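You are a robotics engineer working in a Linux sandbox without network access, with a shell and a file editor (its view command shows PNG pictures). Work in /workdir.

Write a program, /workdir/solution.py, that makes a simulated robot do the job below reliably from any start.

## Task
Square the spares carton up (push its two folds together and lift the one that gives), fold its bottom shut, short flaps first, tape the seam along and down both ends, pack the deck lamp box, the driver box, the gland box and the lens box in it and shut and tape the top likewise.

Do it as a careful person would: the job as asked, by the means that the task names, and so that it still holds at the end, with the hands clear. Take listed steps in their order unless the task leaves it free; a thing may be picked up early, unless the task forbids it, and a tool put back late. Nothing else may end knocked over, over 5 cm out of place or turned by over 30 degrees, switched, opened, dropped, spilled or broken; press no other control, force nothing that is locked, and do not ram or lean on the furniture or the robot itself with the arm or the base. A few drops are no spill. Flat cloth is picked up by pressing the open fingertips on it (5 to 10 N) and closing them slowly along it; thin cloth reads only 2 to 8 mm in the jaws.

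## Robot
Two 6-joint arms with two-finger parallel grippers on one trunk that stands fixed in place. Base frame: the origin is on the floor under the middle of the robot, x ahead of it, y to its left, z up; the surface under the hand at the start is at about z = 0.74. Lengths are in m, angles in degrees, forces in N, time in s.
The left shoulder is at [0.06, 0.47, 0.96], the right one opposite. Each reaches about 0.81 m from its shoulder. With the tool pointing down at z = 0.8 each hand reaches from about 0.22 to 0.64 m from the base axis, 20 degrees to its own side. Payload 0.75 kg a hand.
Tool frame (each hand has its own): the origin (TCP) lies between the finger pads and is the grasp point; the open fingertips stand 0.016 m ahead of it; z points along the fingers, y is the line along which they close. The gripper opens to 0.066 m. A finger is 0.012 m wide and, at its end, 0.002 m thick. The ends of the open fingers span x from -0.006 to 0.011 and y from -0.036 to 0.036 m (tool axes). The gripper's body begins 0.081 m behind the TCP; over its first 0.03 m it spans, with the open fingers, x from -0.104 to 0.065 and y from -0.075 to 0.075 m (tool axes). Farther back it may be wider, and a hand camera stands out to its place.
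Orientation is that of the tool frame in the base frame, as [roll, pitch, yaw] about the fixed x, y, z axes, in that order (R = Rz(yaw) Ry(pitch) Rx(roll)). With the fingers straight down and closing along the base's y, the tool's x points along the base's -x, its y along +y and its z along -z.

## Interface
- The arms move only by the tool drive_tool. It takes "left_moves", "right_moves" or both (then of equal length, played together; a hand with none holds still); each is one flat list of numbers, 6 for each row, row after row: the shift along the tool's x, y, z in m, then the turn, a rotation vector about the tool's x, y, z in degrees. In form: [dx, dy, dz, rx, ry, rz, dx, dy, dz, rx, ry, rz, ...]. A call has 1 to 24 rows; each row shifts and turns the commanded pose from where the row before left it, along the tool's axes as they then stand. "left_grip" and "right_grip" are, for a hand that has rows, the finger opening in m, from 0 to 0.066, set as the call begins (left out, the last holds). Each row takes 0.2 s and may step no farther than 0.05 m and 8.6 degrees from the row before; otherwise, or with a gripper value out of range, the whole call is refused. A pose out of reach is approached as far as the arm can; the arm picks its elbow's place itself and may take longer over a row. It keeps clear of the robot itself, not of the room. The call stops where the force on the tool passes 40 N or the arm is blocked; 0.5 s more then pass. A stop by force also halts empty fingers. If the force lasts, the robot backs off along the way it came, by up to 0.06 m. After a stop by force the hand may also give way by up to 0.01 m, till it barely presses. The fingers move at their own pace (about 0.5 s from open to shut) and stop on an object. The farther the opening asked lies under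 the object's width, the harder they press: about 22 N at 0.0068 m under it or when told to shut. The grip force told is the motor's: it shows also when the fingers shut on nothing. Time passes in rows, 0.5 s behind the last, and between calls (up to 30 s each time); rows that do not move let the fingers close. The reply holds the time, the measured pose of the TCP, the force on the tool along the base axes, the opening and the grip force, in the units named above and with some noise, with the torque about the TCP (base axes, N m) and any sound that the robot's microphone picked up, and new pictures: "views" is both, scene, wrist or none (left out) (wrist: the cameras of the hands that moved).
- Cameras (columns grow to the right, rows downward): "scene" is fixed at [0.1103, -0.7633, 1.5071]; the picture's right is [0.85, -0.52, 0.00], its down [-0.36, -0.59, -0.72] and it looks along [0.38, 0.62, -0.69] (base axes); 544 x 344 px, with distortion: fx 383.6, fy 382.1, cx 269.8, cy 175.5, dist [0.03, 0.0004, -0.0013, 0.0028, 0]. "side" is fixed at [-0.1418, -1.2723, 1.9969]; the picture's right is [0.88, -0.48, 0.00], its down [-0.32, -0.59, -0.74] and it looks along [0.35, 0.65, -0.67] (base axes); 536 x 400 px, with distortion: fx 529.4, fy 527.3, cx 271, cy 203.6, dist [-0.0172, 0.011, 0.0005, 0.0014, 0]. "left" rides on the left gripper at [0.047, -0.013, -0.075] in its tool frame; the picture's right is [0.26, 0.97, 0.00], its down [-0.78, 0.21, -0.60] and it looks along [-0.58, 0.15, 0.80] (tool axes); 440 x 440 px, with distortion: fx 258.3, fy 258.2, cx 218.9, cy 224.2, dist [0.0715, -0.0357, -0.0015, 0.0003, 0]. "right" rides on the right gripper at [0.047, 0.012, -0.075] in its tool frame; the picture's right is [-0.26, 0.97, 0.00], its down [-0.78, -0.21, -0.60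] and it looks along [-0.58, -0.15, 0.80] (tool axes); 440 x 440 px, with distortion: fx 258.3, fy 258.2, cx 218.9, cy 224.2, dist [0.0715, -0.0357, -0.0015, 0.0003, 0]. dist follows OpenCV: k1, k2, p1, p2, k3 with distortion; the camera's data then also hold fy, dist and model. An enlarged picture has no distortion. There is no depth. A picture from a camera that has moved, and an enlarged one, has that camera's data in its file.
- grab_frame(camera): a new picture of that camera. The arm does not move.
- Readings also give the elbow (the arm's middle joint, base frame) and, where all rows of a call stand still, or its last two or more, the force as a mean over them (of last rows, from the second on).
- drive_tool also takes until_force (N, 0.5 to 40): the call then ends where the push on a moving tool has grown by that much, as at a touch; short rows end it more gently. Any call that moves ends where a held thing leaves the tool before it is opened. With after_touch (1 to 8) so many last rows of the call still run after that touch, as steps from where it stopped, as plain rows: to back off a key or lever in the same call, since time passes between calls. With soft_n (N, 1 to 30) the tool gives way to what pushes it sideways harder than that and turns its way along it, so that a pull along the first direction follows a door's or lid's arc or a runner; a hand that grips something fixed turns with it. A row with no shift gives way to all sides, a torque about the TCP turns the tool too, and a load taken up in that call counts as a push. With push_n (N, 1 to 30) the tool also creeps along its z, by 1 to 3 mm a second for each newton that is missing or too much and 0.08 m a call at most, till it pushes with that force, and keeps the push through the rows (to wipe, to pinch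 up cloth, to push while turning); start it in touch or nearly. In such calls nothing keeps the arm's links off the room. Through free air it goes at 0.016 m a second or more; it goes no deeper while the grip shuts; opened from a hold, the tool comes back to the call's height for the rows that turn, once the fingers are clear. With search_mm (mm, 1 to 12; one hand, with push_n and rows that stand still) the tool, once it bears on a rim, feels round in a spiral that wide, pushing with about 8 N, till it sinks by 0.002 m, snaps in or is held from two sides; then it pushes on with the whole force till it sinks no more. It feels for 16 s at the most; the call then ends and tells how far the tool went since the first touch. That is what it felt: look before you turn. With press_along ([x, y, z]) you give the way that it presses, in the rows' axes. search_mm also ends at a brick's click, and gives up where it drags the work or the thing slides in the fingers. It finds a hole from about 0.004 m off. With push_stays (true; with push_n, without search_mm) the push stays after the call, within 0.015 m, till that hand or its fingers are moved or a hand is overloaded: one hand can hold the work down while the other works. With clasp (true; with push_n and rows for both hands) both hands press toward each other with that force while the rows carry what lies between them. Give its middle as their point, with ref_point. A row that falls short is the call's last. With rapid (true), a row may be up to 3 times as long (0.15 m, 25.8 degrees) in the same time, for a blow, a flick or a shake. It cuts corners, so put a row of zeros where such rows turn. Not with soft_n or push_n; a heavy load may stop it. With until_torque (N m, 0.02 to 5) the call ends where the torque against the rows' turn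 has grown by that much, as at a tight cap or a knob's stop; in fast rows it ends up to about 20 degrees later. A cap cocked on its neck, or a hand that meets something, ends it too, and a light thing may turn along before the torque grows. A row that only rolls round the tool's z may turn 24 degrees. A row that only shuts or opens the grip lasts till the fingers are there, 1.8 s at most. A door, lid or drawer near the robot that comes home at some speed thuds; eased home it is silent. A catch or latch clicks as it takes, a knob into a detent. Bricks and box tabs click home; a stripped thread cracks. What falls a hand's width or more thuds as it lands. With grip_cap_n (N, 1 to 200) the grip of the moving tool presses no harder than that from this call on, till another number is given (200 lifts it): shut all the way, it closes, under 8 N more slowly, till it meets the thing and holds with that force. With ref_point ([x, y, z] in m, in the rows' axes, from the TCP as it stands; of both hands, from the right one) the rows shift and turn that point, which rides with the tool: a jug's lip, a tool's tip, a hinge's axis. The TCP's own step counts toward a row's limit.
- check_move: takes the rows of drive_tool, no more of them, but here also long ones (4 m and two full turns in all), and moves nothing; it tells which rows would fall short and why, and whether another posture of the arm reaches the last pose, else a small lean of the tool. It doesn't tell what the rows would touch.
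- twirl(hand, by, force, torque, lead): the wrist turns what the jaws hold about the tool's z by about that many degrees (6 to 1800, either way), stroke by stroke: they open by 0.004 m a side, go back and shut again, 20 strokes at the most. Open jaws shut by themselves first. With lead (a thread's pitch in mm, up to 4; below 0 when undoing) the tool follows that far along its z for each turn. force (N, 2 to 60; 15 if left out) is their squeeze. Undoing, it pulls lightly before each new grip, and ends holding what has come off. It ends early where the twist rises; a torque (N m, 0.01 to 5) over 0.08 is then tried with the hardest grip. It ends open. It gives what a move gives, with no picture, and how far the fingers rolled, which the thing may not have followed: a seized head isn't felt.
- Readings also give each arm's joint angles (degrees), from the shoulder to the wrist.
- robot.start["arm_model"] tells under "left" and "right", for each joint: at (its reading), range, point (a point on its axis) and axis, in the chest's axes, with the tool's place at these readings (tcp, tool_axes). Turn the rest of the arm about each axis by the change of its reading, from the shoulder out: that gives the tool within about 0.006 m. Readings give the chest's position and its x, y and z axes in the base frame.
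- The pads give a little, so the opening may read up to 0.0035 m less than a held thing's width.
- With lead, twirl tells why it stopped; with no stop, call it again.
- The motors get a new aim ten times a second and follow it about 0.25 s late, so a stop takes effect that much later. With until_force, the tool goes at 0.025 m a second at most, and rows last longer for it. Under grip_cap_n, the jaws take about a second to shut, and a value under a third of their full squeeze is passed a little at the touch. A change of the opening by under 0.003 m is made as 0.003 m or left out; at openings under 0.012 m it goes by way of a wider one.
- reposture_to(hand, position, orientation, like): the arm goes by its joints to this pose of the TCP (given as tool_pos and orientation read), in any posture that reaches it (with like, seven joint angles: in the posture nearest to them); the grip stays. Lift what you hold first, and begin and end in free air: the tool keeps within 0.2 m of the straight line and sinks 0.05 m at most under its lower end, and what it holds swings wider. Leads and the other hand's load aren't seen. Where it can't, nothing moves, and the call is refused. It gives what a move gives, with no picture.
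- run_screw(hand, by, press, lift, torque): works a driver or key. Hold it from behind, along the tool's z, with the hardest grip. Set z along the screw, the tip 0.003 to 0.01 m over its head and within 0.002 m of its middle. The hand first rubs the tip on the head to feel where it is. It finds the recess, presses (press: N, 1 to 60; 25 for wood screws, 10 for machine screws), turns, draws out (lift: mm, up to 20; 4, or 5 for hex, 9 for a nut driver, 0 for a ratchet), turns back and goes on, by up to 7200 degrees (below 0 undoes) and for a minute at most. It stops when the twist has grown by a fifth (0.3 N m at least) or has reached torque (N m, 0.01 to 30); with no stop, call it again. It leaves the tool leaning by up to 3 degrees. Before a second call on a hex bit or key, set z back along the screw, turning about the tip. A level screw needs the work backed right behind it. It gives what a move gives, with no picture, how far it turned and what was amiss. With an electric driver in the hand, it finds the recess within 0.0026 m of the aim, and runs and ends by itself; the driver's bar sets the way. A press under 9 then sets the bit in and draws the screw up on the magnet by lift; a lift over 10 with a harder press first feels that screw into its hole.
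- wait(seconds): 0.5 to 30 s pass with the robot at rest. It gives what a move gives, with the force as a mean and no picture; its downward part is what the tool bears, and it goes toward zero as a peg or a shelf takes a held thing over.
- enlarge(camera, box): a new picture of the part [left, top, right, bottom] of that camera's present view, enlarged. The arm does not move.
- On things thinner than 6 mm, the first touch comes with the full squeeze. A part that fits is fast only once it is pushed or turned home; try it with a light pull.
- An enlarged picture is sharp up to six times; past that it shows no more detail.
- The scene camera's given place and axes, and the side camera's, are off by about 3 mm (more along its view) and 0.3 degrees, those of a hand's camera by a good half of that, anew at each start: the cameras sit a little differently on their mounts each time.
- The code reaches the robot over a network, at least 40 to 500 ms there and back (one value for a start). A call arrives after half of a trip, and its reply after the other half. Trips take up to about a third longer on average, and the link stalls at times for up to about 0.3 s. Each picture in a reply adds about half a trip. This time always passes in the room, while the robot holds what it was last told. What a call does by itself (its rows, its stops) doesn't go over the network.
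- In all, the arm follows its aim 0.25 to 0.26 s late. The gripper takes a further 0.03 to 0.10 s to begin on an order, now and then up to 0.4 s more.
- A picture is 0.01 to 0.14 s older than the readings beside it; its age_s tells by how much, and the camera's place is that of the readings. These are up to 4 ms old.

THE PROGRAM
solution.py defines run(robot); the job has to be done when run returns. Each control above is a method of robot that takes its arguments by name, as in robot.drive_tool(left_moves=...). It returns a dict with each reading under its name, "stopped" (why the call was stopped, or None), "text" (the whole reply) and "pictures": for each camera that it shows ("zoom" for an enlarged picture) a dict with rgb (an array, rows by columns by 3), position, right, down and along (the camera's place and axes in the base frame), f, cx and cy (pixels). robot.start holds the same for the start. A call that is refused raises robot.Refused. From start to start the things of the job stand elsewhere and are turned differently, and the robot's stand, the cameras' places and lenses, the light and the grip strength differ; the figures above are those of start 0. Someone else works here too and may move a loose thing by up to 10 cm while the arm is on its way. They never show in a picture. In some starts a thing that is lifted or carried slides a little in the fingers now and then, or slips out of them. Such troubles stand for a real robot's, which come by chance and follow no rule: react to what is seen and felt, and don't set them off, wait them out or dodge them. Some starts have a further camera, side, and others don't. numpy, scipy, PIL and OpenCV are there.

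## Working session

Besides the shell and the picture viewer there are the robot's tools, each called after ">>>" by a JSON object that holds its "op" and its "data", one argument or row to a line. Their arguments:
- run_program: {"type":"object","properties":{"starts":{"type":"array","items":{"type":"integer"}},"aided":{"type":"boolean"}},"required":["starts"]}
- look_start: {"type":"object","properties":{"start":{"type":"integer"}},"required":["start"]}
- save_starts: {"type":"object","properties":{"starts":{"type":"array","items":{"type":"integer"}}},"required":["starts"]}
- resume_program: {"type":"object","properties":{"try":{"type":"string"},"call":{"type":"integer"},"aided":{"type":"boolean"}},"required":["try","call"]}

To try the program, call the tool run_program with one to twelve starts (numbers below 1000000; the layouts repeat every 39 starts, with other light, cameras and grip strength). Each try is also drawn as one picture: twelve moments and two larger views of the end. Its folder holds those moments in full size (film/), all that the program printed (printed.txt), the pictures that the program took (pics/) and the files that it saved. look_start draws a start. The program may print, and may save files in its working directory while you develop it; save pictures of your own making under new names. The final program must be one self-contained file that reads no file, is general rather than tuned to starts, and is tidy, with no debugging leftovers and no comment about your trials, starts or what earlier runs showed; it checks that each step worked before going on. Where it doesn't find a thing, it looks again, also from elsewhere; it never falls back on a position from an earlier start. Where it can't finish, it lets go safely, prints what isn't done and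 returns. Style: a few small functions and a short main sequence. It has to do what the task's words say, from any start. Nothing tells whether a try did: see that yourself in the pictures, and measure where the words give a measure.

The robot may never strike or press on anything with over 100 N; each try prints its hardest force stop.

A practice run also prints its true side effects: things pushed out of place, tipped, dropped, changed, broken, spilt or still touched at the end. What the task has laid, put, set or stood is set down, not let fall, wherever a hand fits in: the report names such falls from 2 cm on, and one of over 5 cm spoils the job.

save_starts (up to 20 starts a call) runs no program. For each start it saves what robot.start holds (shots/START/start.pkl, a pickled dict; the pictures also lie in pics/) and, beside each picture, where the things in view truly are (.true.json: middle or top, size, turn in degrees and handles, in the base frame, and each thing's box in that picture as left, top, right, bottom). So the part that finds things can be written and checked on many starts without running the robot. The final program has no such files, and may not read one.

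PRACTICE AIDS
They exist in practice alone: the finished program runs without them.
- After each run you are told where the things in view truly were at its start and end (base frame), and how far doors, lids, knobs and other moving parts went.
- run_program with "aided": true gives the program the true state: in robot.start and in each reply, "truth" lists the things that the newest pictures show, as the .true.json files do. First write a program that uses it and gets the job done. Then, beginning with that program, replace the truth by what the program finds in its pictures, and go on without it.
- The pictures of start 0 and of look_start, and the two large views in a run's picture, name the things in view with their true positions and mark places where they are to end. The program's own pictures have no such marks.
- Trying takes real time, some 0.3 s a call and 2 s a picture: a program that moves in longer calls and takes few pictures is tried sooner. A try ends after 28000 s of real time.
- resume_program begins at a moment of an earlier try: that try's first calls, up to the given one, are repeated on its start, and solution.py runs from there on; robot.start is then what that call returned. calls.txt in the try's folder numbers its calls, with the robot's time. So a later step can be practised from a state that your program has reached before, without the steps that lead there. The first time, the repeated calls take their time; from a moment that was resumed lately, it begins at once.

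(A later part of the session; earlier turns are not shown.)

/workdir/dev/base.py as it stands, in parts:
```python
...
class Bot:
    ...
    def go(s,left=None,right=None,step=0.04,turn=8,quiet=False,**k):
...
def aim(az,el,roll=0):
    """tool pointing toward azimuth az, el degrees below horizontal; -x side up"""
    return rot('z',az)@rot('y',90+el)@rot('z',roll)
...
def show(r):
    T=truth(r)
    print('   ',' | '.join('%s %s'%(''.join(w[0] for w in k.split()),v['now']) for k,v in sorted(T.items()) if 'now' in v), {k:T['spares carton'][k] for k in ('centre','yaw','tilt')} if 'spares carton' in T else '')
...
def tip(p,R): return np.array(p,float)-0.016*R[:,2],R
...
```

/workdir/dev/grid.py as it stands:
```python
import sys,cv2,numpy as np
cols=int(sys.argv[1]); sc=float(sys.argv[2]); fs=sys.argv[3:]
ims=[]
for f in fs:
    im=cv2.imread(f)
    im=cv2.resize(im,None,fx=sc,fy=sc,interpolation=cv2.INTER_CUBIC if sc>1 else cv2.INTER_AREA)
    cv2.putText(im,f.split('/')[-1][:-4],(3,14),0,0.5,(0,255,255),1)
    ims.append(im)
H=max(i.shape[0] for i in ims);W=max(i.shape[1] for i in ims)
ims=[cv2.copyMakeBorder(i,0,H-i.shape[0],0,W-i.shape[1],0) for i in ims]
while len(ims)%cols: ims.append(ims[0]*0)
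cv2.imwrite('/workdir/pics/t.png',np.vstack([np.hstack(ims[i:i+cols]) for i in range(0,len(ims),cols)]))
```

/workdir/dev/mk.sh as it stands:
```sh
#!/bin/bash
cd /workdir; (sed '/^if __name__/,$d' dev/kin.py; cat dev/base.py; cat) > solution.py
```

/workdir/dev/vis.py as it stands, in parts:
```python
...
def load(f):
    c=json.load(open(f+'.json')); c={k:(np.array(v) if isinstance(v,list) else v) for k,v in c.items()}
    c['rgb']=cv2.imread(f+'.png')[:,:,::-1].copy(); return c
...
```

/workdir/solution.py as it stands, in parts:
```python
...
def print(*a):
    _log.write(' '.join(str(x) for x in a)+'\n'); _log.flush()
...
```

```bash
cd /workdir; cat runs/007_start10/log.txt; sed -n '/^def run/,$p' runs/007_start10/solution.py; python3 -c "
import json
for t in json.load(open('shots/10/pics/000_side.true.json')): print(t)
" 2>&1 | head -40
```

```text
t 3.0 left [ 0.3781 -0.0336  0.8976] err [-0.0019  0.0022  0.0045] [ 0.2 -0.1  0.2] F [-4.2, 4.0, -0.6] w 0.066 
t 3.0 right [ 0.3774 -0.45    0.8951] err [-0.0026  0.0041 -0.0004] [0.9 0.  0.1] F [-4.8, 0.6, -1.1] w 0.066 
t 4.2 left [ 0.3815 -0.0378  0.7876] err [ 0.0015 -0.002   0.0095] [-0.4 -0.7 -0. ] F [1.3, -0.6, 2.0] w 0.066 
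t 4.2 right [ 0.3837 -0.4504  0.7848] err [0.0037 0.0037 0.0043] [ 1.1 -0.5  0.1] F [2.1, -1.0, 1.3] w 0.066 
t 4.9 left [ 0.381  -0.0374  0.777 ] err [ 0.001  -0.0016  0.0089] [-0.4 -0.6  0. ] F [-0.6, -1.0, 2.6] w 0.066 
t 4.9 right [ 0.3833 -0.4502  0.776 ] err [0.0033 0.0039 0.0035] [ 1.1 -0.3  0. ] F [0.9, -0.3, 2.3] w 0.066 
t 5.7 left [ 0.3796 -0.0362  0.7674] err [-0.0004 -0.0004  0.0063] [-0.1 -0.3 -0.1] F [-1.2, 2.2, 2.4] w 0.066 
t 5.7 right [ 0.3834 -0.4503  0.7687] err [0.0034 0.0038 0.0032] [ 1.1 -0.4 -0. ] F [0.3, -1.3, 1.9] w 0.066 
t 6.5 left [ 0.3799 -0.0362  0.7636] err [-0.0001 -0.0004  0.0065] [-0.2 -0.2 -0. ] F [-1.4, 2.3, 1.7] w 0.066 
t 6.5 right [ 0.3833 -0.4498  0.7647] err [0.0033 0.0043 0.0032] [ 1.1 -0.4 -0.1] F [-0.4, -0.7, 1.7] w 0.066 
t 7.3 left [ 0.3796 -0.0361  0.7608] err [-0.0004 -0.0003  0.0077] [-0.1 -0.2 -0.1] F [-3.9, 7.1, 5.6] w 0.066 
t 7.3 right [ 0.3831 -0.4503  0.76  ] err [0.0031 0.0038 0.0025] [ 1.1 -0.4 -0. ] F [1.5, -0.8, 1.5] w 0.066 
t 8.0 left [ 0.3881 -0.0499  0.7609] err [0.0081 0.0089 0.0078] [ 0.3 -1.  -0.3] F [-8.2, 23.4, 13.6] w 0.066 
t 8.0 right [ 0.3842 -0.4432  0.7585] err [ 0.0042 -0.0071  0.001 ] [ 0.3 -0.9  0.9] F [0.7, -14.4, 3.5] w 0.066 
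    btf 0.0 | bw 178.0 | fbf 0.1 | lbf 0.0 | ltf 0.0 | lw 2.0 | rbf -0.0 | rtf -0.0 | rw 2.0 {'centre': [0.388, -0.172, 0.742], 'yaw': -90.0, 'tilt': 0}
t 9.3 right [ 0.3847 -0.4417  0.7586] err [ 0.0047 -0.0176  0.0011] [-0.3 -1.4  1.8] F [-1.0, -29.4, 13.3] w 0.066 
    btf 0.0 | bw 178.0 | fbf 0.1 | lbf 0.0 | ltf 0.0 | lw 2.0 | rbf 0.0 | rtf -0.0 | rw 2.0 {'centre': [0.388, -0.172, 0.742], 'yaw': -90.0, 'tilt': 0}
[-7.4, 25.8, 14.5]
t 10.1 right [ 0.3848 -0.4414  0.7592] err [ 0.0048 -0.0176 -0.0047] [-0.6 -1.5  2. ] F [4.1, -25.4, -1.1] w 0.0658 
    bbf 0.0 | btf 0.0 | bw 178.0 | fbf 0.1 | lbf 0.0 | ltf 0.0 | lw 2.0 | rbf 0.0 | rw 2.0 {'centre': [0.388, -0.172, 0.742], 'yaw': -90.0, 'tilt': 0}
[-7.3, 25.5, 14.4]
t 10.9 right [ 0.3842 -0.4409  0.7653] err [ 0.0042 -0.0179 -0.0064] [-0.8 -1.2  1.9] F [3.8, -25.5, -3.7] w 0.0658 
    bbf 0.0 | btf 0.0 | bw 175.7 | fbf 0.1 | lbf 0.0 | ltf 0.0 | lw 4.4 | rbf 0.0 | rw 4.4 {'centre': [0.388, -0.172, 0.742], 'yaw': -90.0, 'tilt': 0}
[-7.9, 25.9, 14.5]
t 11.7 right [ 0.3836 -0.4402  0.7733] err [ 0.0036 -0.0183 -0.0062] [-0.9 -1.   1.6] F [2.4, -26.4, -1.8] w 0.0658 
    bbf 0.0 | btf 0.0 | bw 172.5 | fbf 0.1 | lbf 0.0 | ltf 0.0 | lw 7.6 | rbf 0.0 | rw 7.6 {'centre': [0.388, -0.172, 0.742], 'yaw': -90.0, 'tilt': 0}
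[-8.6, 26.0, 15.0]
t 12.7 right [ 0.383  -0.4377  0.7866] err [ 0.003  -0.0187 -0.0057] [-0.9 -0.8  1.4] F [2.0, -25.9, -0.3] w 0.066 
    bbf 0.0 | btf 0.0 | bw 167.3 | fbf 0.1 | lbf 0.0 | ltf 0.0 | lw 12.8 | rbf 0.0 | rw 12.7 {'centre': [0.388, -0.172, 0.742], 'yaw': -90.0, 'tilt': 0}
[-7.7, 27.5, 17.8]
t 13.6 right [ 0.3825 -0.4343  0.8007] err [ 0.0025 -0.0192 -0.0041] [-0.9 -0.9  1.1] F [0.3, -25.5, 2.9] w 0.0658 
    bbf 0.0 | btf 0.0 | bw 161.7 | fbf 0.1 | ftf 0.0 | lbf 0.0 | ltf 0.0 | lw 18.4 | rbf 0.0 | rw 18.4 {'centre': [0.388, -0.172, 0.742], 'yaw': -90.0, 'tilt': 0}
[-7.2, 26.3, 15.4]
t 14.9 right [ 0.3834 -0.4229  0.8262] err [ 0.0034 -0.0189 -0.0023] [-0.9 -0.8  0.4] F [-2.6, -23.2, 7.1] w 0.066 
    bbf 0.0 | btf 0.0 | bw 150.6 | fbf 0.1 | ftf 0.0 | lbf 0.0 | ltf 0.0 | lw 29.5 | rbf 0.0 | rw 29.4 {'centre': [0.388, -0.172, 0.742], 'yaw': -90.0, 'tilt': 0}
[-7.9, 29.4, 24.3]
t 16.1 right [ 0.3846 -0.4052  0.8516] err [ 0.0046 -0.0162  0.0017] [-0.6 -1.2 -0.1] F [-3.0, -20.1, 12.4] w 0.0658 
    bbf 0.0 | btf 0.0 | bw 138.7 | fbf 0.1 | lbf 0.0 | ltf 0.0 | lw 41.4 | rbf 0.0 | rtf -0.0 | rw 41.3 {'centre': [0.388, -0.173, 0.742], 'yaw': -90.0, 'tilt': 0}
[-7.4, 28.0, 16.9]
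t 17.3 right [ 0.3863 -0.3825  0.873 ] err [ 0.0063 -0.0119  0.0046] [-0.1 -1.6 -0.3] F [-1.2, -15.9, 11.7] w 0.0658 
    bbf 0.0 | btf 0.0 | bw 126.6 | fbf 0.1 | lbf 0.0 | ltf 0.0 | lw 53.5 | rbf 0.0 | rtf -0.0 | rw 53.5 {'centre': [0.389, -0.173, 0.742], 'yaw': -90.0, 'tilt': 0}
[-7.7, 24.4, 15.2]
t 18.4 right [ 0.3869 -0.3566  0.889 ] err [ 0.0069 -0.0075  0.0056] [ 0.5 -1.6 -0.5] F [0.1, -10.5, 12.1] w 0.066 
    bbf 0.0 | btf 0.0 | bw 114.7 | fbf 0.1 | lbf 0.0 | ltf 0.0 | lw 65.4 | rbf 0.0 | rtf -0.0 | rw 65.4 {'centre': [0.389, -0.174, 0.742], 'yaw': -90.0, 'tilt': 0}
[-6.7, 23.7, 12.8]
t 19.7 right [ 0.3866 -0.3286  0.9002] err [ 0.0066 -0.0032  0.0058] [ 0.9 -1.4 -0.6] F [1.5, -4.4, 9.7] w 0.066 
    bbf 0.0 | btf 0.0 | bw 102.5 | fbf 0.1 | lbf 0.0 | ltf 0.0 | lw 77.5 | rbf 0.0 | rtf -0.0 | rw 77.5 {'centre': [0.388, -0.177, 0.742], 'yaw': -90.0, 'tilt': 0}
[-3.0, 15.4, 7.8]
t 20.8 right [ 0.3849 -0.3145  0.9042] err [ 0.0049 -0.0143  0.003 ] [-0.4 -0.9 -0.7] F [-2.7, -15.2, 3.2] w 0.066 
    bbf 0.0 | btf 0.0 | bw 96.1 | fbf 0.1 | lbf 0.0 | ltf 0.0 | lw 83.9 | rbf 0.0 | rtf -0.0 | rw 83.9 {'centre': [0.386, -0.181, 0.742], 'yaw': -90.0, 'tilt': 0}
[-5.2, 17.0, 7.6]
t 22.0 right [ 0.3906 -0.3082  0.9048] err [ 0.0106 -0.0341  0.0013] [-2.2 -1.  -1.5] F [-4.1, -31.7, 6.5] w 0.0658 
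    bbf 0.0 | btf 0.0 | bw 95.7 | ftf 0.4 | lbf 0.0 | ltf 0.0 | lw 84.3 | rbf 0.0 | rtf -0.0 | rw 84.3 {'centre': [0.391, -0.177, 0.742], 'yaw': -90.0, 'tilt': 0}
[-5.0, 26.3, 8.8]
def run(robot):
    b=Bot(robot); b.cams=robot.start['pictures']
    RL=aim(-90,55); RR=aim(90,75)
    b.go(left=tip([0.38,-0.045,0.88],RL),right=tip([0.38,-0.45,0.88],RR))
    r=b.go(left=tip([0.38,-0.045,0.765],RL),right=tip([0.38,-0.45,0.765],RR))
    for z in (0.755,0.748,0.744,0.74):
        r=b.go(left=tip([0.38,-0.045,z],RL),right=tip([0.38,-0.45,z+0.002],RR))
    r=b.go(left=tip([0.38,-0.068,z],RL),right=tip([0.38,-0.432,z+0.002],RR),views='wrist'); show(r)
    r=b.go(right=tip([0.38,-0.42,z+0.002],RR),step=0.005); show(r); print(r['left_ft_force'])
    for a in (4,7,10,15,20,30,40,50,60,70,80,90):
        y=-0.285+0.015-0.15*np.cos(np.radians(a)); z=0.738+0.15*np.sin(np.radians(a))
        r=b.go(right=tip([0.38,y,z],RR),step=0.01,views='scene' if a in (4,10,20,40,60,90) else 'none'); show(r); print(r['left_ft_force'])
        if r['stopped']: break
time_s
things
```

View /workdir/runs/007_start10/film.png

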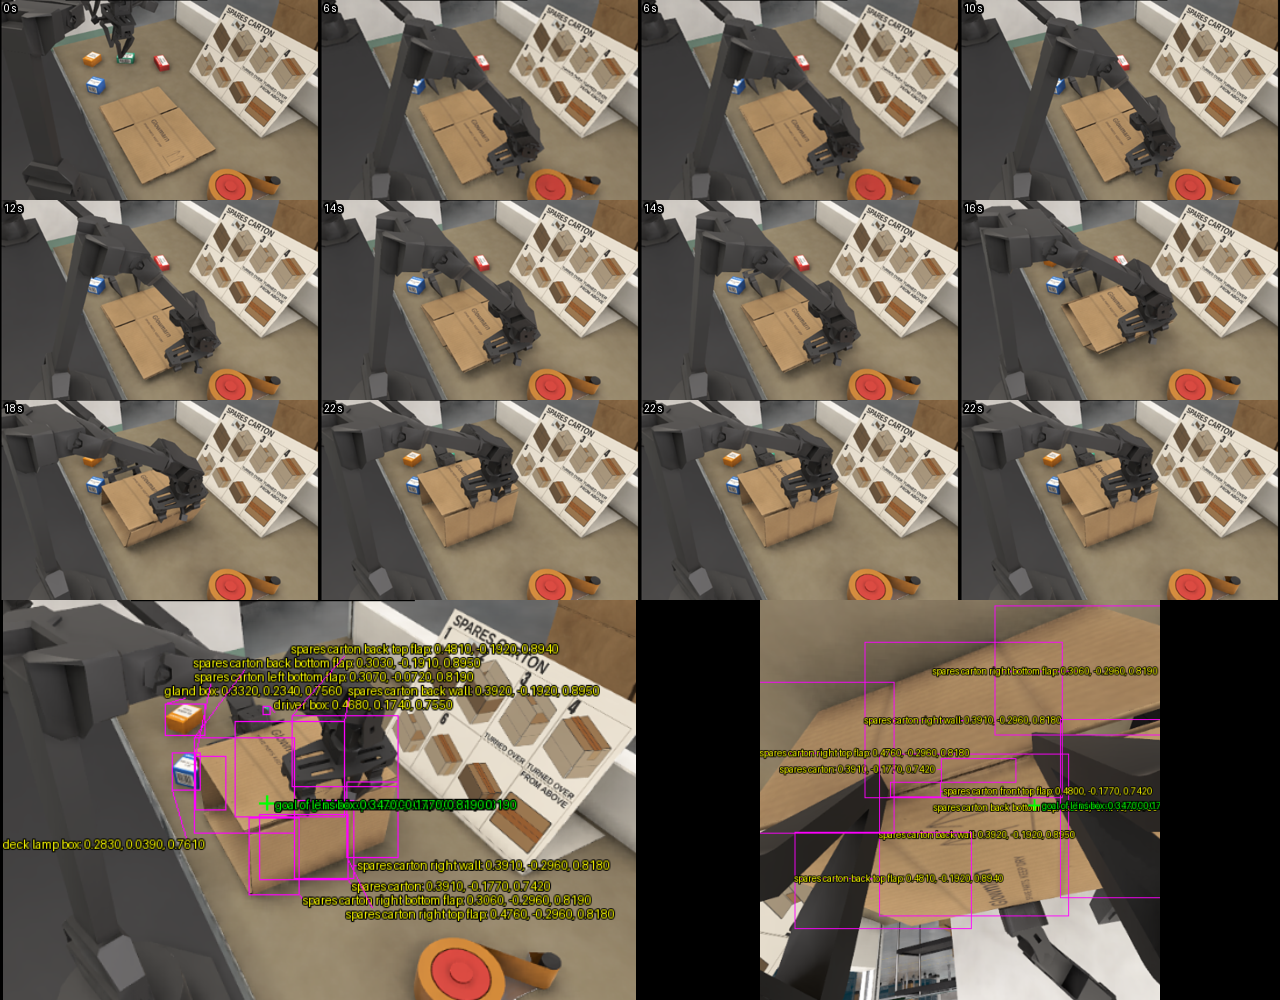

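```bash
cd /workdir; ls pics; ls runs/003_start7 runs/004_start7 runs/005_start7 runs/011_start7; python3 -c "
import json
for t in json.load(open('shots/10/pics/000_side.true.json'))['things']: print(t)
" 2>&1 | head -40; cat runs/007_start10/printed.txt | head -50
```

```text
grid0.png
t.png
runs/003_start7:
calls.txt
cart.png
film
film.png
gun.png
leaf1.png
leaf2.png
leaf3.png
leaf4.png
leaf5.png
pics
printed.txt
solution.py

runs/004_start7:
calls.txt
film
film.png
pics
printed.txt
solution.py

runs/005_start7:
a.json
a.png
af.json
af.png
b.json
b.png
bf.json
bf.png
c.json
c.png
calls.txt
cf.json
cf.png
d.json
d.png
df.json
df.png
e.json
e.png
ef.json
ef.png
film
film.png
g1.json
g1.png
g2.json
g2.png
g3.json
g3.png
g4.json
g4.png
pics
printed.txt
solution.py

runs/011_start7:
calls.txt
film
film.png
log.txt
pics
poses.json
printed.txt
solution.py
xFalse.json
xFalse.png
xFalsez.json
xFalsez.png
xTrue.json
xTrue.png
xTruez.json
xTruez.png
yFalse.json
yFalse.png
yFalsez.json
yFalsez.png
yTrue.json
yTrue.png
yTruez.json
yTruez.png
{'name': 'spares carton', 'centre': [0.38, -0.175, 0.742], 'size': [0.22, 0.101, 0.004], 'yaw': -90.0, 'tilt': 0, 'foot_top_z': [0.74, 0.743], 'box': [215, 233, 259, 247]}
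{'name': 'deck lamp box', 'centre': [0.283, 0.039, 0.761], 'size': [0.052, 0.052, 0.042], 'yaw': -50.0, 'tilt': 0, 'foot_top_z': [0.74, 0.782], 'box': [282, 234, 315, 272]}
{'name': 'spares carton inside', 'top': [0.335, -0.175, 0.818], 'size': [0.208, 0.138], 'yaw': -90.0}
{'name': 'driver box', 'centre': [0.468, 0.174, 0.755], 'size': [0.075, 0.046, 0.03], 'yaw': -34.0, 'tilt': 0, 'foot_top_z': [0.74, 0.77], 'box': [210, 315, 259, 354]}
{'name': 'gland box', 'centre': [0.332, 0.234, 0.756], 'size': [0.05, 0.066, 0.032], 'yaw': 122.0, 'tilt': 0, 'foot_top_z': [0.74, 0.772], 'box': [298, 311, 344, 362]}
{'name': 'lens box', 'centre': [0.59, 0.064, 0.753], 'size': [0.088, 0.044, 0.026], 'yaw': 79.0, 'tilt': 0, 'foot_top_z': [0.74, 0.766], 'box': [138, 286, 166, 336]}
{'name': 'spares carton left bottom flap', 'centre': [0.295, -0.14, 0.748], 'handles': [[0.265, -0.164, 0.749]], 'moves': 'turns', 'axis': [0.0, -1.0, 0.03], 'pivot': [0.333, -0.14, 0.748], 'now': 0.0, 'shut_open': [90.0, 0.0], 'box': [235, 188, 288, 233]}
{'name': 'spares carton left wall', 'centre': [0.38, -0.14, 0.748], 'moves': 'turns', 'axis': [-1.0, 0.0, 0.0], 'pivot': [0.38, -0.215, 0.749], 'now': 2.0, 'shut_open': [90.0, 0.0], 'box': [198, 194, 258, 245]}
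{'name': 'spares carton front bottom flap', 'centre': [0.291, -0.175, 0.742], 'handles': [[0.261, -0.139, 0.742]], 'moves': 'turns', 'axis': [0.0, 1.0, 0.0], 'pivot': [0.329, -0.175, 0.742], 'now': 0.0, 'shut_open': [90.0, 0.0], 'box': [237, 187, 290, 233]}
{'name': 'spares carton left top flap', 'centre': [0.465, -0.14, 0.748], 'handles': [[0.495, -0.14, 0.748]], 'moves': 'turns', 'axis': [0.0, 1.0, -0.03], 'pivot': [0.427, -0.14, 0.748], 'now': 0.0, 'shut_open': [90.0, 0.0], 'box': [166, 204, 216, 254]}
{'name': 'spares carton back bottom flap', 'centre': [0.291, -0.325, 0.751], 'handles': [[0.261, -0.361, 0.751]], 'moves': 'turns', 'axis': [0.0, -1.0, 0.0], 'pivot': [0.329, -0.325, 0.751], 'now': 0.0, 'shut_open': [90.0, 0.0], 'box': [211, 145, 265, 194]}
{'name': 'spares carton front top flap', 'centre': [0.469, -0.175, 0.742], 'handles': [[0.499, -0.175, 0.742]], 'moves': 'turns', 'axis': [0.0, -1.0, 0.0], 'pivot': [0.431, -0.175, 0.742], 'now': 0.0, 'shut_open': [90.0, 0.0], 'box': [159, 198, 215, 256]}
{'name': 'spares carton back wall', 'centre': [0.38, -0.325, 0.751], 'moves': 'turns', 'axis': [-1.0, 0.0, 0.0], 'pivot': [0.38, -0.435, 0.749], 'now': 178.0, 'shut_open': [90.0, 0.0], 'box': [175, 150, 237, 204]}
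{'name': 'spares carton right bottom flap', 'centre': [0.295, -0.36, 0.744], 'handles': [[0.265, -0.336, 0.744]], 'moves': 'turns', 'axis': [0.0, 1.0, -0.03], 'pivot': [0.333, -0.36, 0.744], 'now': -0.0, 'shut_open': [90.0, 0.0]}
{'name': 'spares carton right wall', 'centre': [0.38, -0.36, 0.744], 'moves': 'turns', 'axis': [-1.0, 0.0, 0.0], 'pivot': [0.38, -0.285, 0.743], 'now': 2.0, 'shut_open': [90.0, 0.0]}
{'name': 'spares carton back top flap', 'centre': [0.469, -0.325, 0.751], 'handles': [[0.499, -0.325, 0.751]], 'moves': 'turns', 'axis': [0.0, 1.0, 0.0], 'pivot': [0.431, -0.325, 0.751], 'now': 0.0, 'shut_open': [90.0, 0.0], 'box': [147, 158, 195, 211]}
```

```bash
cd /workdir; python3 dev/grid.py 2 1.3 runs/003_start7/leaf1.png runs/003_start7/leaf2.png runs/003_start7/leaf3.png runs/003_start7/leaf4.png runs/003_start7/leaf5.png runs/003_start7/gun.png
```

```text
(no output)
```

View /workdir/pics/t.png

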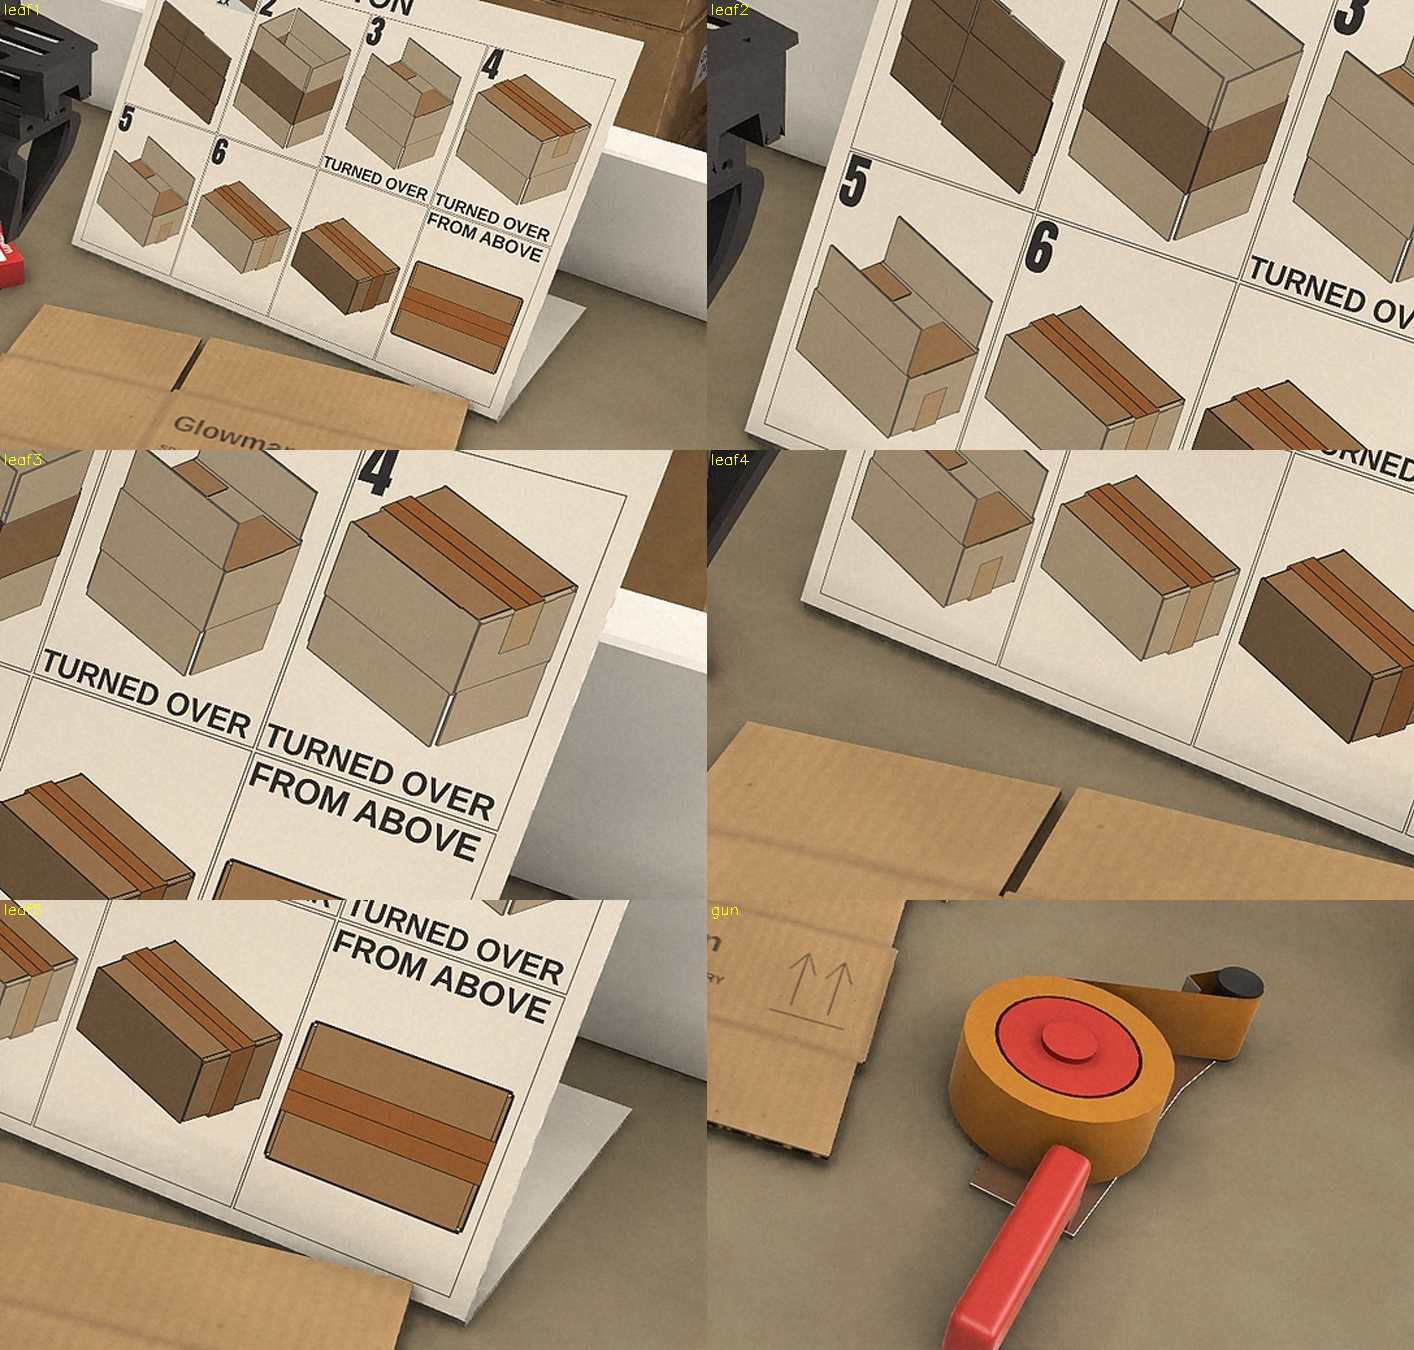

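```bash
cd /workdir; cat > /tmp/e.py <<'EOF'
def run(robot):
    b=Bot(robot)
    RL=aim(-90,55); RR=aim(90,75)
    def arc(a,r=0.15): return tip([0.385,-0.287-r*np.cos(np.radians(a)),0.742+r*np.sin(np.radians(a))],RR)
    b.cmd['left']=tip([0.38,-0.068,0.74],RL)
    b.cmd['right']=tip([0.38,-0.27-0.15*np.cos(np.radians(70)),0.738+0.15*np.sin(np.radians(70))],RR)
    r=b.go(right=arc(75,0.138),left=tip([0.38,-0.05,0.75],RL)); show(r)
    r=b.go(left=tip([0.45,0.10,0.93],RL)); 
    r=b.go(left=tip([0.35,0.20,1.0],RL),views='scene'); show(r)
    for a in (85,95,105,115,125,135):
        r=b.go(right=arc(a,0.138),step=0.01); show(r)
    r=robot.wait(seconds=1); show(r)
    for a in (125,115,105,95,85,75):
        r=b.go(right=arc(a,0.145),step=0.01); show(r)
    r=b.go(right=arc(75,0.2),views='scene'); show(r)
    for i in range(3):
        r=robot.wait(seconds=2); show(r)
EOF
dev/mk.sh < /tmp/e.py
```

```text
(no output)
```

>>> {"op": "resume_program", "data": {
  "try": "007_start10",
  "call": 17,
  "aided": true
}}

```text
start 10: the program ran to its end; ended at 47 s after 20 calls; force stops 0; side effects: none; picture: runs/016_start10/film.png
truly, at the start (base frame, m): spares carton middle [0.38, -0.175, 0.742], turned -90.0 degrees; deck lamp box middle [0.283, 0.039, 0.761], turned -50.0 degrees; spares carton inside top [0.335, -0.175, 0.818], turned -90.0 degrees; driver box middle [0.468, 0.174, 0.755], turned -34.0 degrees; gland box middle [0.332, 0.234, 0.756], turned 122.0 degrees; lens box middle [0.59, 0.064, 0.753], turned 79.0 degrees; spares carton left bottom flap middle [0.295, -0.14, 0.748], turned to 0.0 degrees (shut 90.0, open 0.0); spares carton left wall middle [0.38, -0.14, 0.748], turned to 2.0 degrees (shut 90.0, open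 0.0); spares carton front bottom flap middle [0.291, -0.175, 0.742], turned to 0.0 degrees (shut 90.0, open 0.0); spares carton left top flap middle [0.465, -0.14, 0.748], turned to 0.0 degrees (shut 90.0, open 0.0); spares carton back bottom flap middle [0.291, -0.325, 0.751], turned to 0.0 degrees (shut 90.0, open 0.0); spares carton front top flap middle [0.469, -0.175, 0.742], turned to 0.0 degrees (shut 90.0, open 0.0); spares carton back wall middle [0.38, -0.325, 0.751], turned to 178.0 degrees (shut 90.0, open 0.0); spares carton right bottom flap middle [0.295, -0.36, 0.744], turned to -0.0 degrees (shut 90.0, open 0.0); spares carton right wall middle [0.38, -0.36, 0.744], turned to 2.0 degrees (shut 90.0, open 0.0); spares carton back top flap middle [0.469, -0.325, 0.751], turned to 0.0 degrees (shut 90.0, open 0.0)
truly, at the end (base frame, m): spares carton middle [0.388, -0.13, 0.742], turned -89.0 degrees; deck lamp box middle [0.283, 0.039, 0.761], turned -50.0 degrees; spares carton inside top [0.344, -0.13, 0.818], turned -89.0 degrees; driver box middle [0.468, 0.174, 0.755], turned -34.0 degrees; gland box middle [0.332, 0.234, 0.756], turned 122.0 degrees; lens box middle [0.59, 0.064, 0.753], turned 79.0 degrees; spares carton back wall middle [0.391, -0.271, 0.796], turned to 160.3 degrees (shut 90.0, open 0.0); spares carton right wall middle [0.391, -0.311, 0.767], turned to 19.7 degrees (shut 90.0, open 0.0); spares carton back bottom flap middle [0.302, -0.272, 0.796], turned to 0.0 degrees (shut 90.0, open 0.0); spares carton back top flap middle [0.48, -0.269, 0.796], turned to 0.0 degrees (shut 90.0, open 0.0); spares carton right bottom flap middle [0.306, -0.312, 0.767], turned to 0.0 degrees (shut 90.0, open 0.0); spares carton right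 top flap middle [0.476, -0.309, 0.767], turned to -0.0 degrees (shut 90.0, open 0.0); red tape gun middle [0.404, -0.586, 0.769], turned 10.0 degrees; spares carton front bottom flap middle [0.299, -0.131, 0.742], turned to 0.1 degrees (shut 90.0, open 0.0); spares carton front top flap middle [0.477, -0.128, 0.742], turned to 0.1 degrees (shut 90.0, open 0.0); spares carton left wall middle [0.388, -0.089, 0.771], turned to 19.7 degrees (shut 90.0, open 0.0)
truly, parts that move: spares carton left bottom flap turns from 90 (shut) to 0 (open) degrees: 0 at the start, 0 to 0 on the way, 0 at the end; spares carton left wall turns from 90 (shut) to 0 (open) degrees: 2 at the start, 2 to 65.4 on the way, 19.7 at the end; spares carton front bottom flap turns from 90 (shut) to 0 (open) degrees: 0 at the start, 0 to 0.1 on the way, 0.1 at the end; spares carton left top flap turns from 90 (shut) to 0 (open) degrees: 0 at the start, 0 to 0 on the way, 0 at the end; spares carton back bottom flap turns from 90 (shut) to 0 (open) degrees: 0 at the start, 0 to 0 on the way, 0 at the end; spares carton front top flap turns from 90 (shut) to 0 (open) degrees: 0 at the start, 0 to 0.1 on the way, 0.1 at the end; spares carton back wall turns from 90 (shut) to 0 (open) degrees: 178 at the start, 114.7 to 178 on the way, 160.3 at the end; spares carton right bottom flap turns from 90 (shut) to 0 (open) degrees: -0 at the start, -0 to -0 on the way, 0 at the end
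```

```bash
cd /workdir; cat $(ls -d runs/* | tail -1)/log.txt
```

```text
t 19.3 left [ 0.3844 -0.0407  0.76  ] err [ 0.0044  0.0001 -0.0031] [-0.   0.2  0.9] F [6.9, -5.0, 2.4] w 0.0655 
t 19.3 right [ 0.3881 -0.3551  0.8869] err [ 0.0031 -0.0282 -0.0039] [ 0.5 -1.3  0. ] F [-3.8, -7.7, 8.4] w 0.0658 
    bbf 0.0 | btf 0.0 | bw 116.8 | fbf 0.1 | lbf 0.0 | ltf 0.0 | lw 63.2 | rbf 0.0 | rtf -0.0 | rw 63.2 {'centre': [0.388, -0.167, 0.742], 'yaw': -89.0, 'tilt': 0}
t 21.2 left [0.4466 0.1091 0.9256] err [-0.0034 -0.0001 -0.0175] [0.9 1.7 0.3] F [-0.5, -1.3, -2.3] w 0.066 
t 22.6 left [0.3524 0.207  1.0081] err [ 0.0024 -0.0022 -0.005 ] [-0.1  0.6  0.2] F [4.7, -2.5, 0.1] w 0.066 
    bbf 0.0 | btf 0.0 | bw 160.3 | fbf 0.1 | ftf 0.1 | lw 19.7 | rbf 0.0 | rtf -0.0 | rw 19.7 {'centre': [0.388, -0.13, 0.742], 'yaw': -89.0, 'tilt': 0}
t 23.8 right [ 0.3828 -0.3269  0.8861] err [-0.0022 -0.0237 -0.0088] [0.7 0.  0. ] F [-4.1, 0.7, -0.6] w 0.066 
    bbf 0.0 | btf 0.0 | bw 160.3 | fbf 0.1 | ftf 0.1 | lbf 0.0 | lw 19.7 | rbf 0.0 | rtf -0.0 | rw 19.7 {'centre': [0.388, -0.13, 0.742], 'yaw': -89.0, 'tilt': 0}
t 25.0 right [ 0.3818 -0.303   0.8863] err [-0.0032 -0.0239 -0.0086] [0.6 0.4 0.1] F [-4.5, -2.5, 0.7] w 0.066 
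    bbf 0.0 | btf 0.0 | bw 160.3 | fbf 0.1 | ftf 0.1 | lbf 0.0 | lw 19.7 | rbf 0.0 | rtf -0.0 | rw 19.7 {'centre': [0.388, -0.13, 0.742], 'yaw': -89.0, 'tilt': 0}
t 26.2 right [ 0.382  -0.2798  0.8817] err [-0.003  -0.0244 -0.0091] [0.5 0.4 0.1] F [-3.9, -2.4, 0.4] w 0.066 
    bbf 0.0 | btf 0.0 | bw 160.3 | fbf 0.1 | ftf 0.1 | lbf 0.0 | lw 19.7 | rbf 0.0 | rtf -0.0 | rw 19.7 {'centre': [0.388, -0.13, 0.742], 'yaw': -89.0, 'tilt': 0}
t 27.4 right [ 0.3819 -0.2574  0.8742] err [-0.0031 -0.0246 -0.0083] [0.5 0.4 0.1] F [-3.7, -3.0, 1.4] w 0.066 
    bbf 0.0 | btf 0.0 | bw 160.3 | fbf 0.1 | ftf 0.1 | lbf 0.0 | lw 19.7 | rbf 0.0 | rtf -0.0 | rw 19.7 {'centre': [0.388, -0.13, 0.742], 'yaw': -89.0, 'tilt': 0}
t 28.6 right [ 0.3824 -0.2366  0.8625] err [-0.0026 -0.0246 -0.008 ] [0.4 0.4 0.1] F [-3.7, -1.3, 2.0] w 0.066 
    bbf 0.0 | btf 0.0 | bw 160.3 | fbf 0.1 | ftf 0.1 | lbf 0.0 | lw 19.7 | rbf 0.0 | rtf -0.0 | rw 19.7 {'centre': [0.388, -0.13, 0.742], 'yaw': -89.0, 'tilt': 0}
t 29.7 right [ 0.3827 -0.2185  0.8466] err [-0.0023 -0.0249 -0.0084] [0.2 0.3 0.3] F [-3.4, -2.4, 0.3] w 0.066 
    bbf 0.0 | btf 0.0 | bw 160.3 | fbf 0.1 | ftf 0.1 | lbf 0.0 | lw 19.7 | rbf 0.0 | rtf -0.0 | rw 19.7 {'centre': [0.388, -0.13, 0.742], 'yaw': -89.0, 'tilt': 0}
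    bbf 0.0 | btf 0.0 | bw 160.3 | fbf 0.1 | ftf 0.1 | lbf 0.0 | lw 19.7 | rbf 0.0 | rtf -0.0 | rw 19.7 {'centre': [0.388, -0.13, 0.742], 'yaw': -89.0, 'tilt': 0}
t 32.5 right [ 0.3839 -0.2289  0.8566] err [-0.0011 -0.0209 -0.0196] [-0.1  1.2 -0.1] F [1.8, 1.7, -2.8] w 0.066 
    bbf 0.0 | btf 0.0 | bw 160.3 | fbf 0.1 | ftf 0.1 | lbf 0.0 | lw 19.7 | rbf 0.0 | rtf -0.0 | rw 19.7 {'centre': [0.388, -0.13, 0.742], 'yaw': -89.0, 'tilt': 0}
t 33.7 right [ 0.3855 -0.25    0.8714] err [ 0.0005 -0.0201 -0.0175] [ 0.2  1.  -0. ] F [4.9, 2.6, -1.9] w 0.066 
    bbf 0.0 | btf 0.0 | bw 160.3 | fbf 0.1 | ftf 0.1 | lbf 0.0 | lw 19.7 | rbf 0.0 | rtf -0.0 | rw 19.7 {'centre': [0.388, -0.13, 0.742], 'yaw': -89.0, 'tilt': 0}
t 34.8 right [ 0.3855 -0.2738  0.8802] err [ 0.0005 -0.0202 -0.0173] [0.2 0.9 0. ] F [5.2, 2.2, -2.9] w 0.066 
    bbf 0.0 | btf 0.0 | bw 160.3 | fbf 0.1 | ftf 0.1 | lbf 0.0 | lw 19.7 | rbf 0.0 | rtf -0.0 | rw 19.7 {'centre': [0.388, -0.13, 0.742], 'yaw': -89.0, 'tilt': 0}
t 36.0 right [ 0.3852 -0.2988  0.8852] err [ 0.0002 -0.0203 -0.0167] [0.2 0.9 0.1] F [5.3, 2.1, -2.7] w 0.066 
    bbf 0.0 | btf 0.0 | bw 160.3 | fbf 0.1 | ftf 0.1 | lbf 0.0 | lw 19.7 | rbf 0.0 | rtf -0.0 | rw 19.7 {'centre': [0.388, -0.13, 0.742], 'yaw': -89.0, 'tilt': 0}
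t 37.2 right [ 0.3862 -0.3242  0.8858] err [ 0.0012 -0.0204 -0.0161] [0.3 0.8 0.1] F [5.5, 2.0, -1.0] w 0.066 
    bbf 0.0 | btf 0.0 | bw 160.3 | fbf 0.1 | ftf 0.1 | lbf 0.0 | lw 19.7 | rbf 0.0 | rtf -0.0 | rw 19.7 {'centre': [0.388, -0.13, 0.742], 'yaw': -89.0, 'tilt': 0}
t 38.4 right [ 0.3858 -0.3492  0.8818] err [ 0.0008 -0.0205 -0.0157] [0.4 0.9 0.1] F [5.3, 1.5, -2.0] w 0.066 
    bbf 0.0 | btf 0.0 | bw 160.3 | fbf 0.1 | ftf 0.1 | lw 19.7 | rbf 0.0 | rtf -0.0 | rw 19.7 {'centre': [0.388, -0.13, 0.742], 'yaw': -89.0, 'tilt': 0}
t 39.3 right [ 0.3828 -0.3637  0.9291] err [-0.0022 -0.0208 -0.0215] [0.5 1.5 0.3] F [-0.3, -0.5, -3.1] w 0.066 
    bbf 0.0 | btf 0.0 | bw 160.3 | fbf 0.1 | ftf 0.1 | lw 19.7 | rbf 0.0 | rtf -0.0 | rw 19.7 {'centre': [0.388, -0.13, 0.742], 'yaw': -89.0, 'tilt': 0}
    bbf 0.0 | btf 0.0 | bw 160.3 | fbf 0.1 | ftf 0.1 | lw 19.7 | rbf 0.0 | rtf -0.0 | rw 19.7 {'centre': [0.388, -0.13, 0.742], 'yaw': -89.0, 'tilt': 0}
    bbf 0.0 | btf 0.0 | bw 160.3 | fbf 0.1 | ftf 0.1 | lw 19.7 | rbf 0.0 | rtf -0.0 | rw 19.7 {'centre': [0.388, -0.13, 0.742], 'yaw': -89.0, 'tilt': 0}
    bbf 0.0 | btf 0.0 | bw 160.3 | fbf 0.1 | ftf 0.1 | lw 19.7 | rbf 0.0 | rtf -0.0 | rw 19.7 {'centre': [0.388, -0.13, 0.742], 'yaw': -89.0, 'tilt': 0}
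```

```bash
cd /workdir; cat > dev/lay.py <<'EOF'
import json,glob,numpy as np,cv2,pickle
def things(i):
    T={}
    for f in glob.glob(f'/workdir/shots/{i}/pics/*.true.json'):
        for t in json.load(open(f))['things']: T[t['name']]=t
    return T
if __name__=='__main__':
    names=set()
    ims=[]
    for i in range(39):
        T=things(i); names|=set(T)
        S=230; im=np.full((int(.95*S),int(1.35*S*0.66/0.66)-60,3),255,np.uint8)
        def px(x,y): return (int((0.38-y)*200),int((1.0-x)*200))
        im=np.full((200,240,3),255,np.uint8)
        def rect(c,sx,sy,yaw,col):
            a=np.radians(yaw); e=np.array([np.cos(a),np.sin(a)]); f=np.array([-e[1],e[0]])
            P=[np.array(c[:2])+e*sx/2*s+f*sy/2*t for s,t in((1,1),(1,-1),(-1,-1),(-1,1))]
            cv2.polylines(im,[np.array([px(*p) for p in P])],True,col,1)
        for n,t in T.items():
            if n=='spares carton':
                a=np.radians(t['yaw']); c=np.array(t['centre'][:2])+0.075*np.array([np.cos(a),np.sin(a)])
                rect(c,0.37,0.25,t['yaw'],(0,100,200)); rect(t['centre'],0.22,0.25,t['yaw'],(0,100,200))
            elif 'size' in t and 'centre' in t: rect(t['centre'],t['size'][0],t['size'][1],t['yaw'],(0,0,255) if 'gun' in n else (200,0,0) if 'box' in n else (0,150,0))
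        for y in(.47,-.47): cv2.circle(im,px(0.06,y),4,(0,0,0),-1)
        cv2.circle(im,px(0.4,0),1,(0,0,0),-1)
        cv2.putText(im,str(i),(2,12),0,0.45,(0,0,0),1); cv2.rectangle(im,(0,0),(239,199),(128,128,128))
        ims.append(im)
    ims+= [ims[0]*0]*3
    cv2.imwrite('/workdir/pics/t.png',np.vstack([np.hstack(ims[i:i+7]) for i in range(0,42,7)]))
    print(names)
EOF
python3 dev/lay.py
```

```text
{'leaflet', 'spares carton left top flap', 'spares carton left wall', 'red tape gun', 'spares carton back top flap', 'lens box', 'spares carton back wall', 'spares carton back bottom flap', 'spares carton', 'spares carton front bottom flap', 'spares carton right bottom flap', 'spares carton front top flap', 'spares carton right wall', 'deck lamp box', 'spares carton inside', 'driver box', 'spares carton right top flap', 'spares carton left bottom flap', 'gland box'}
```

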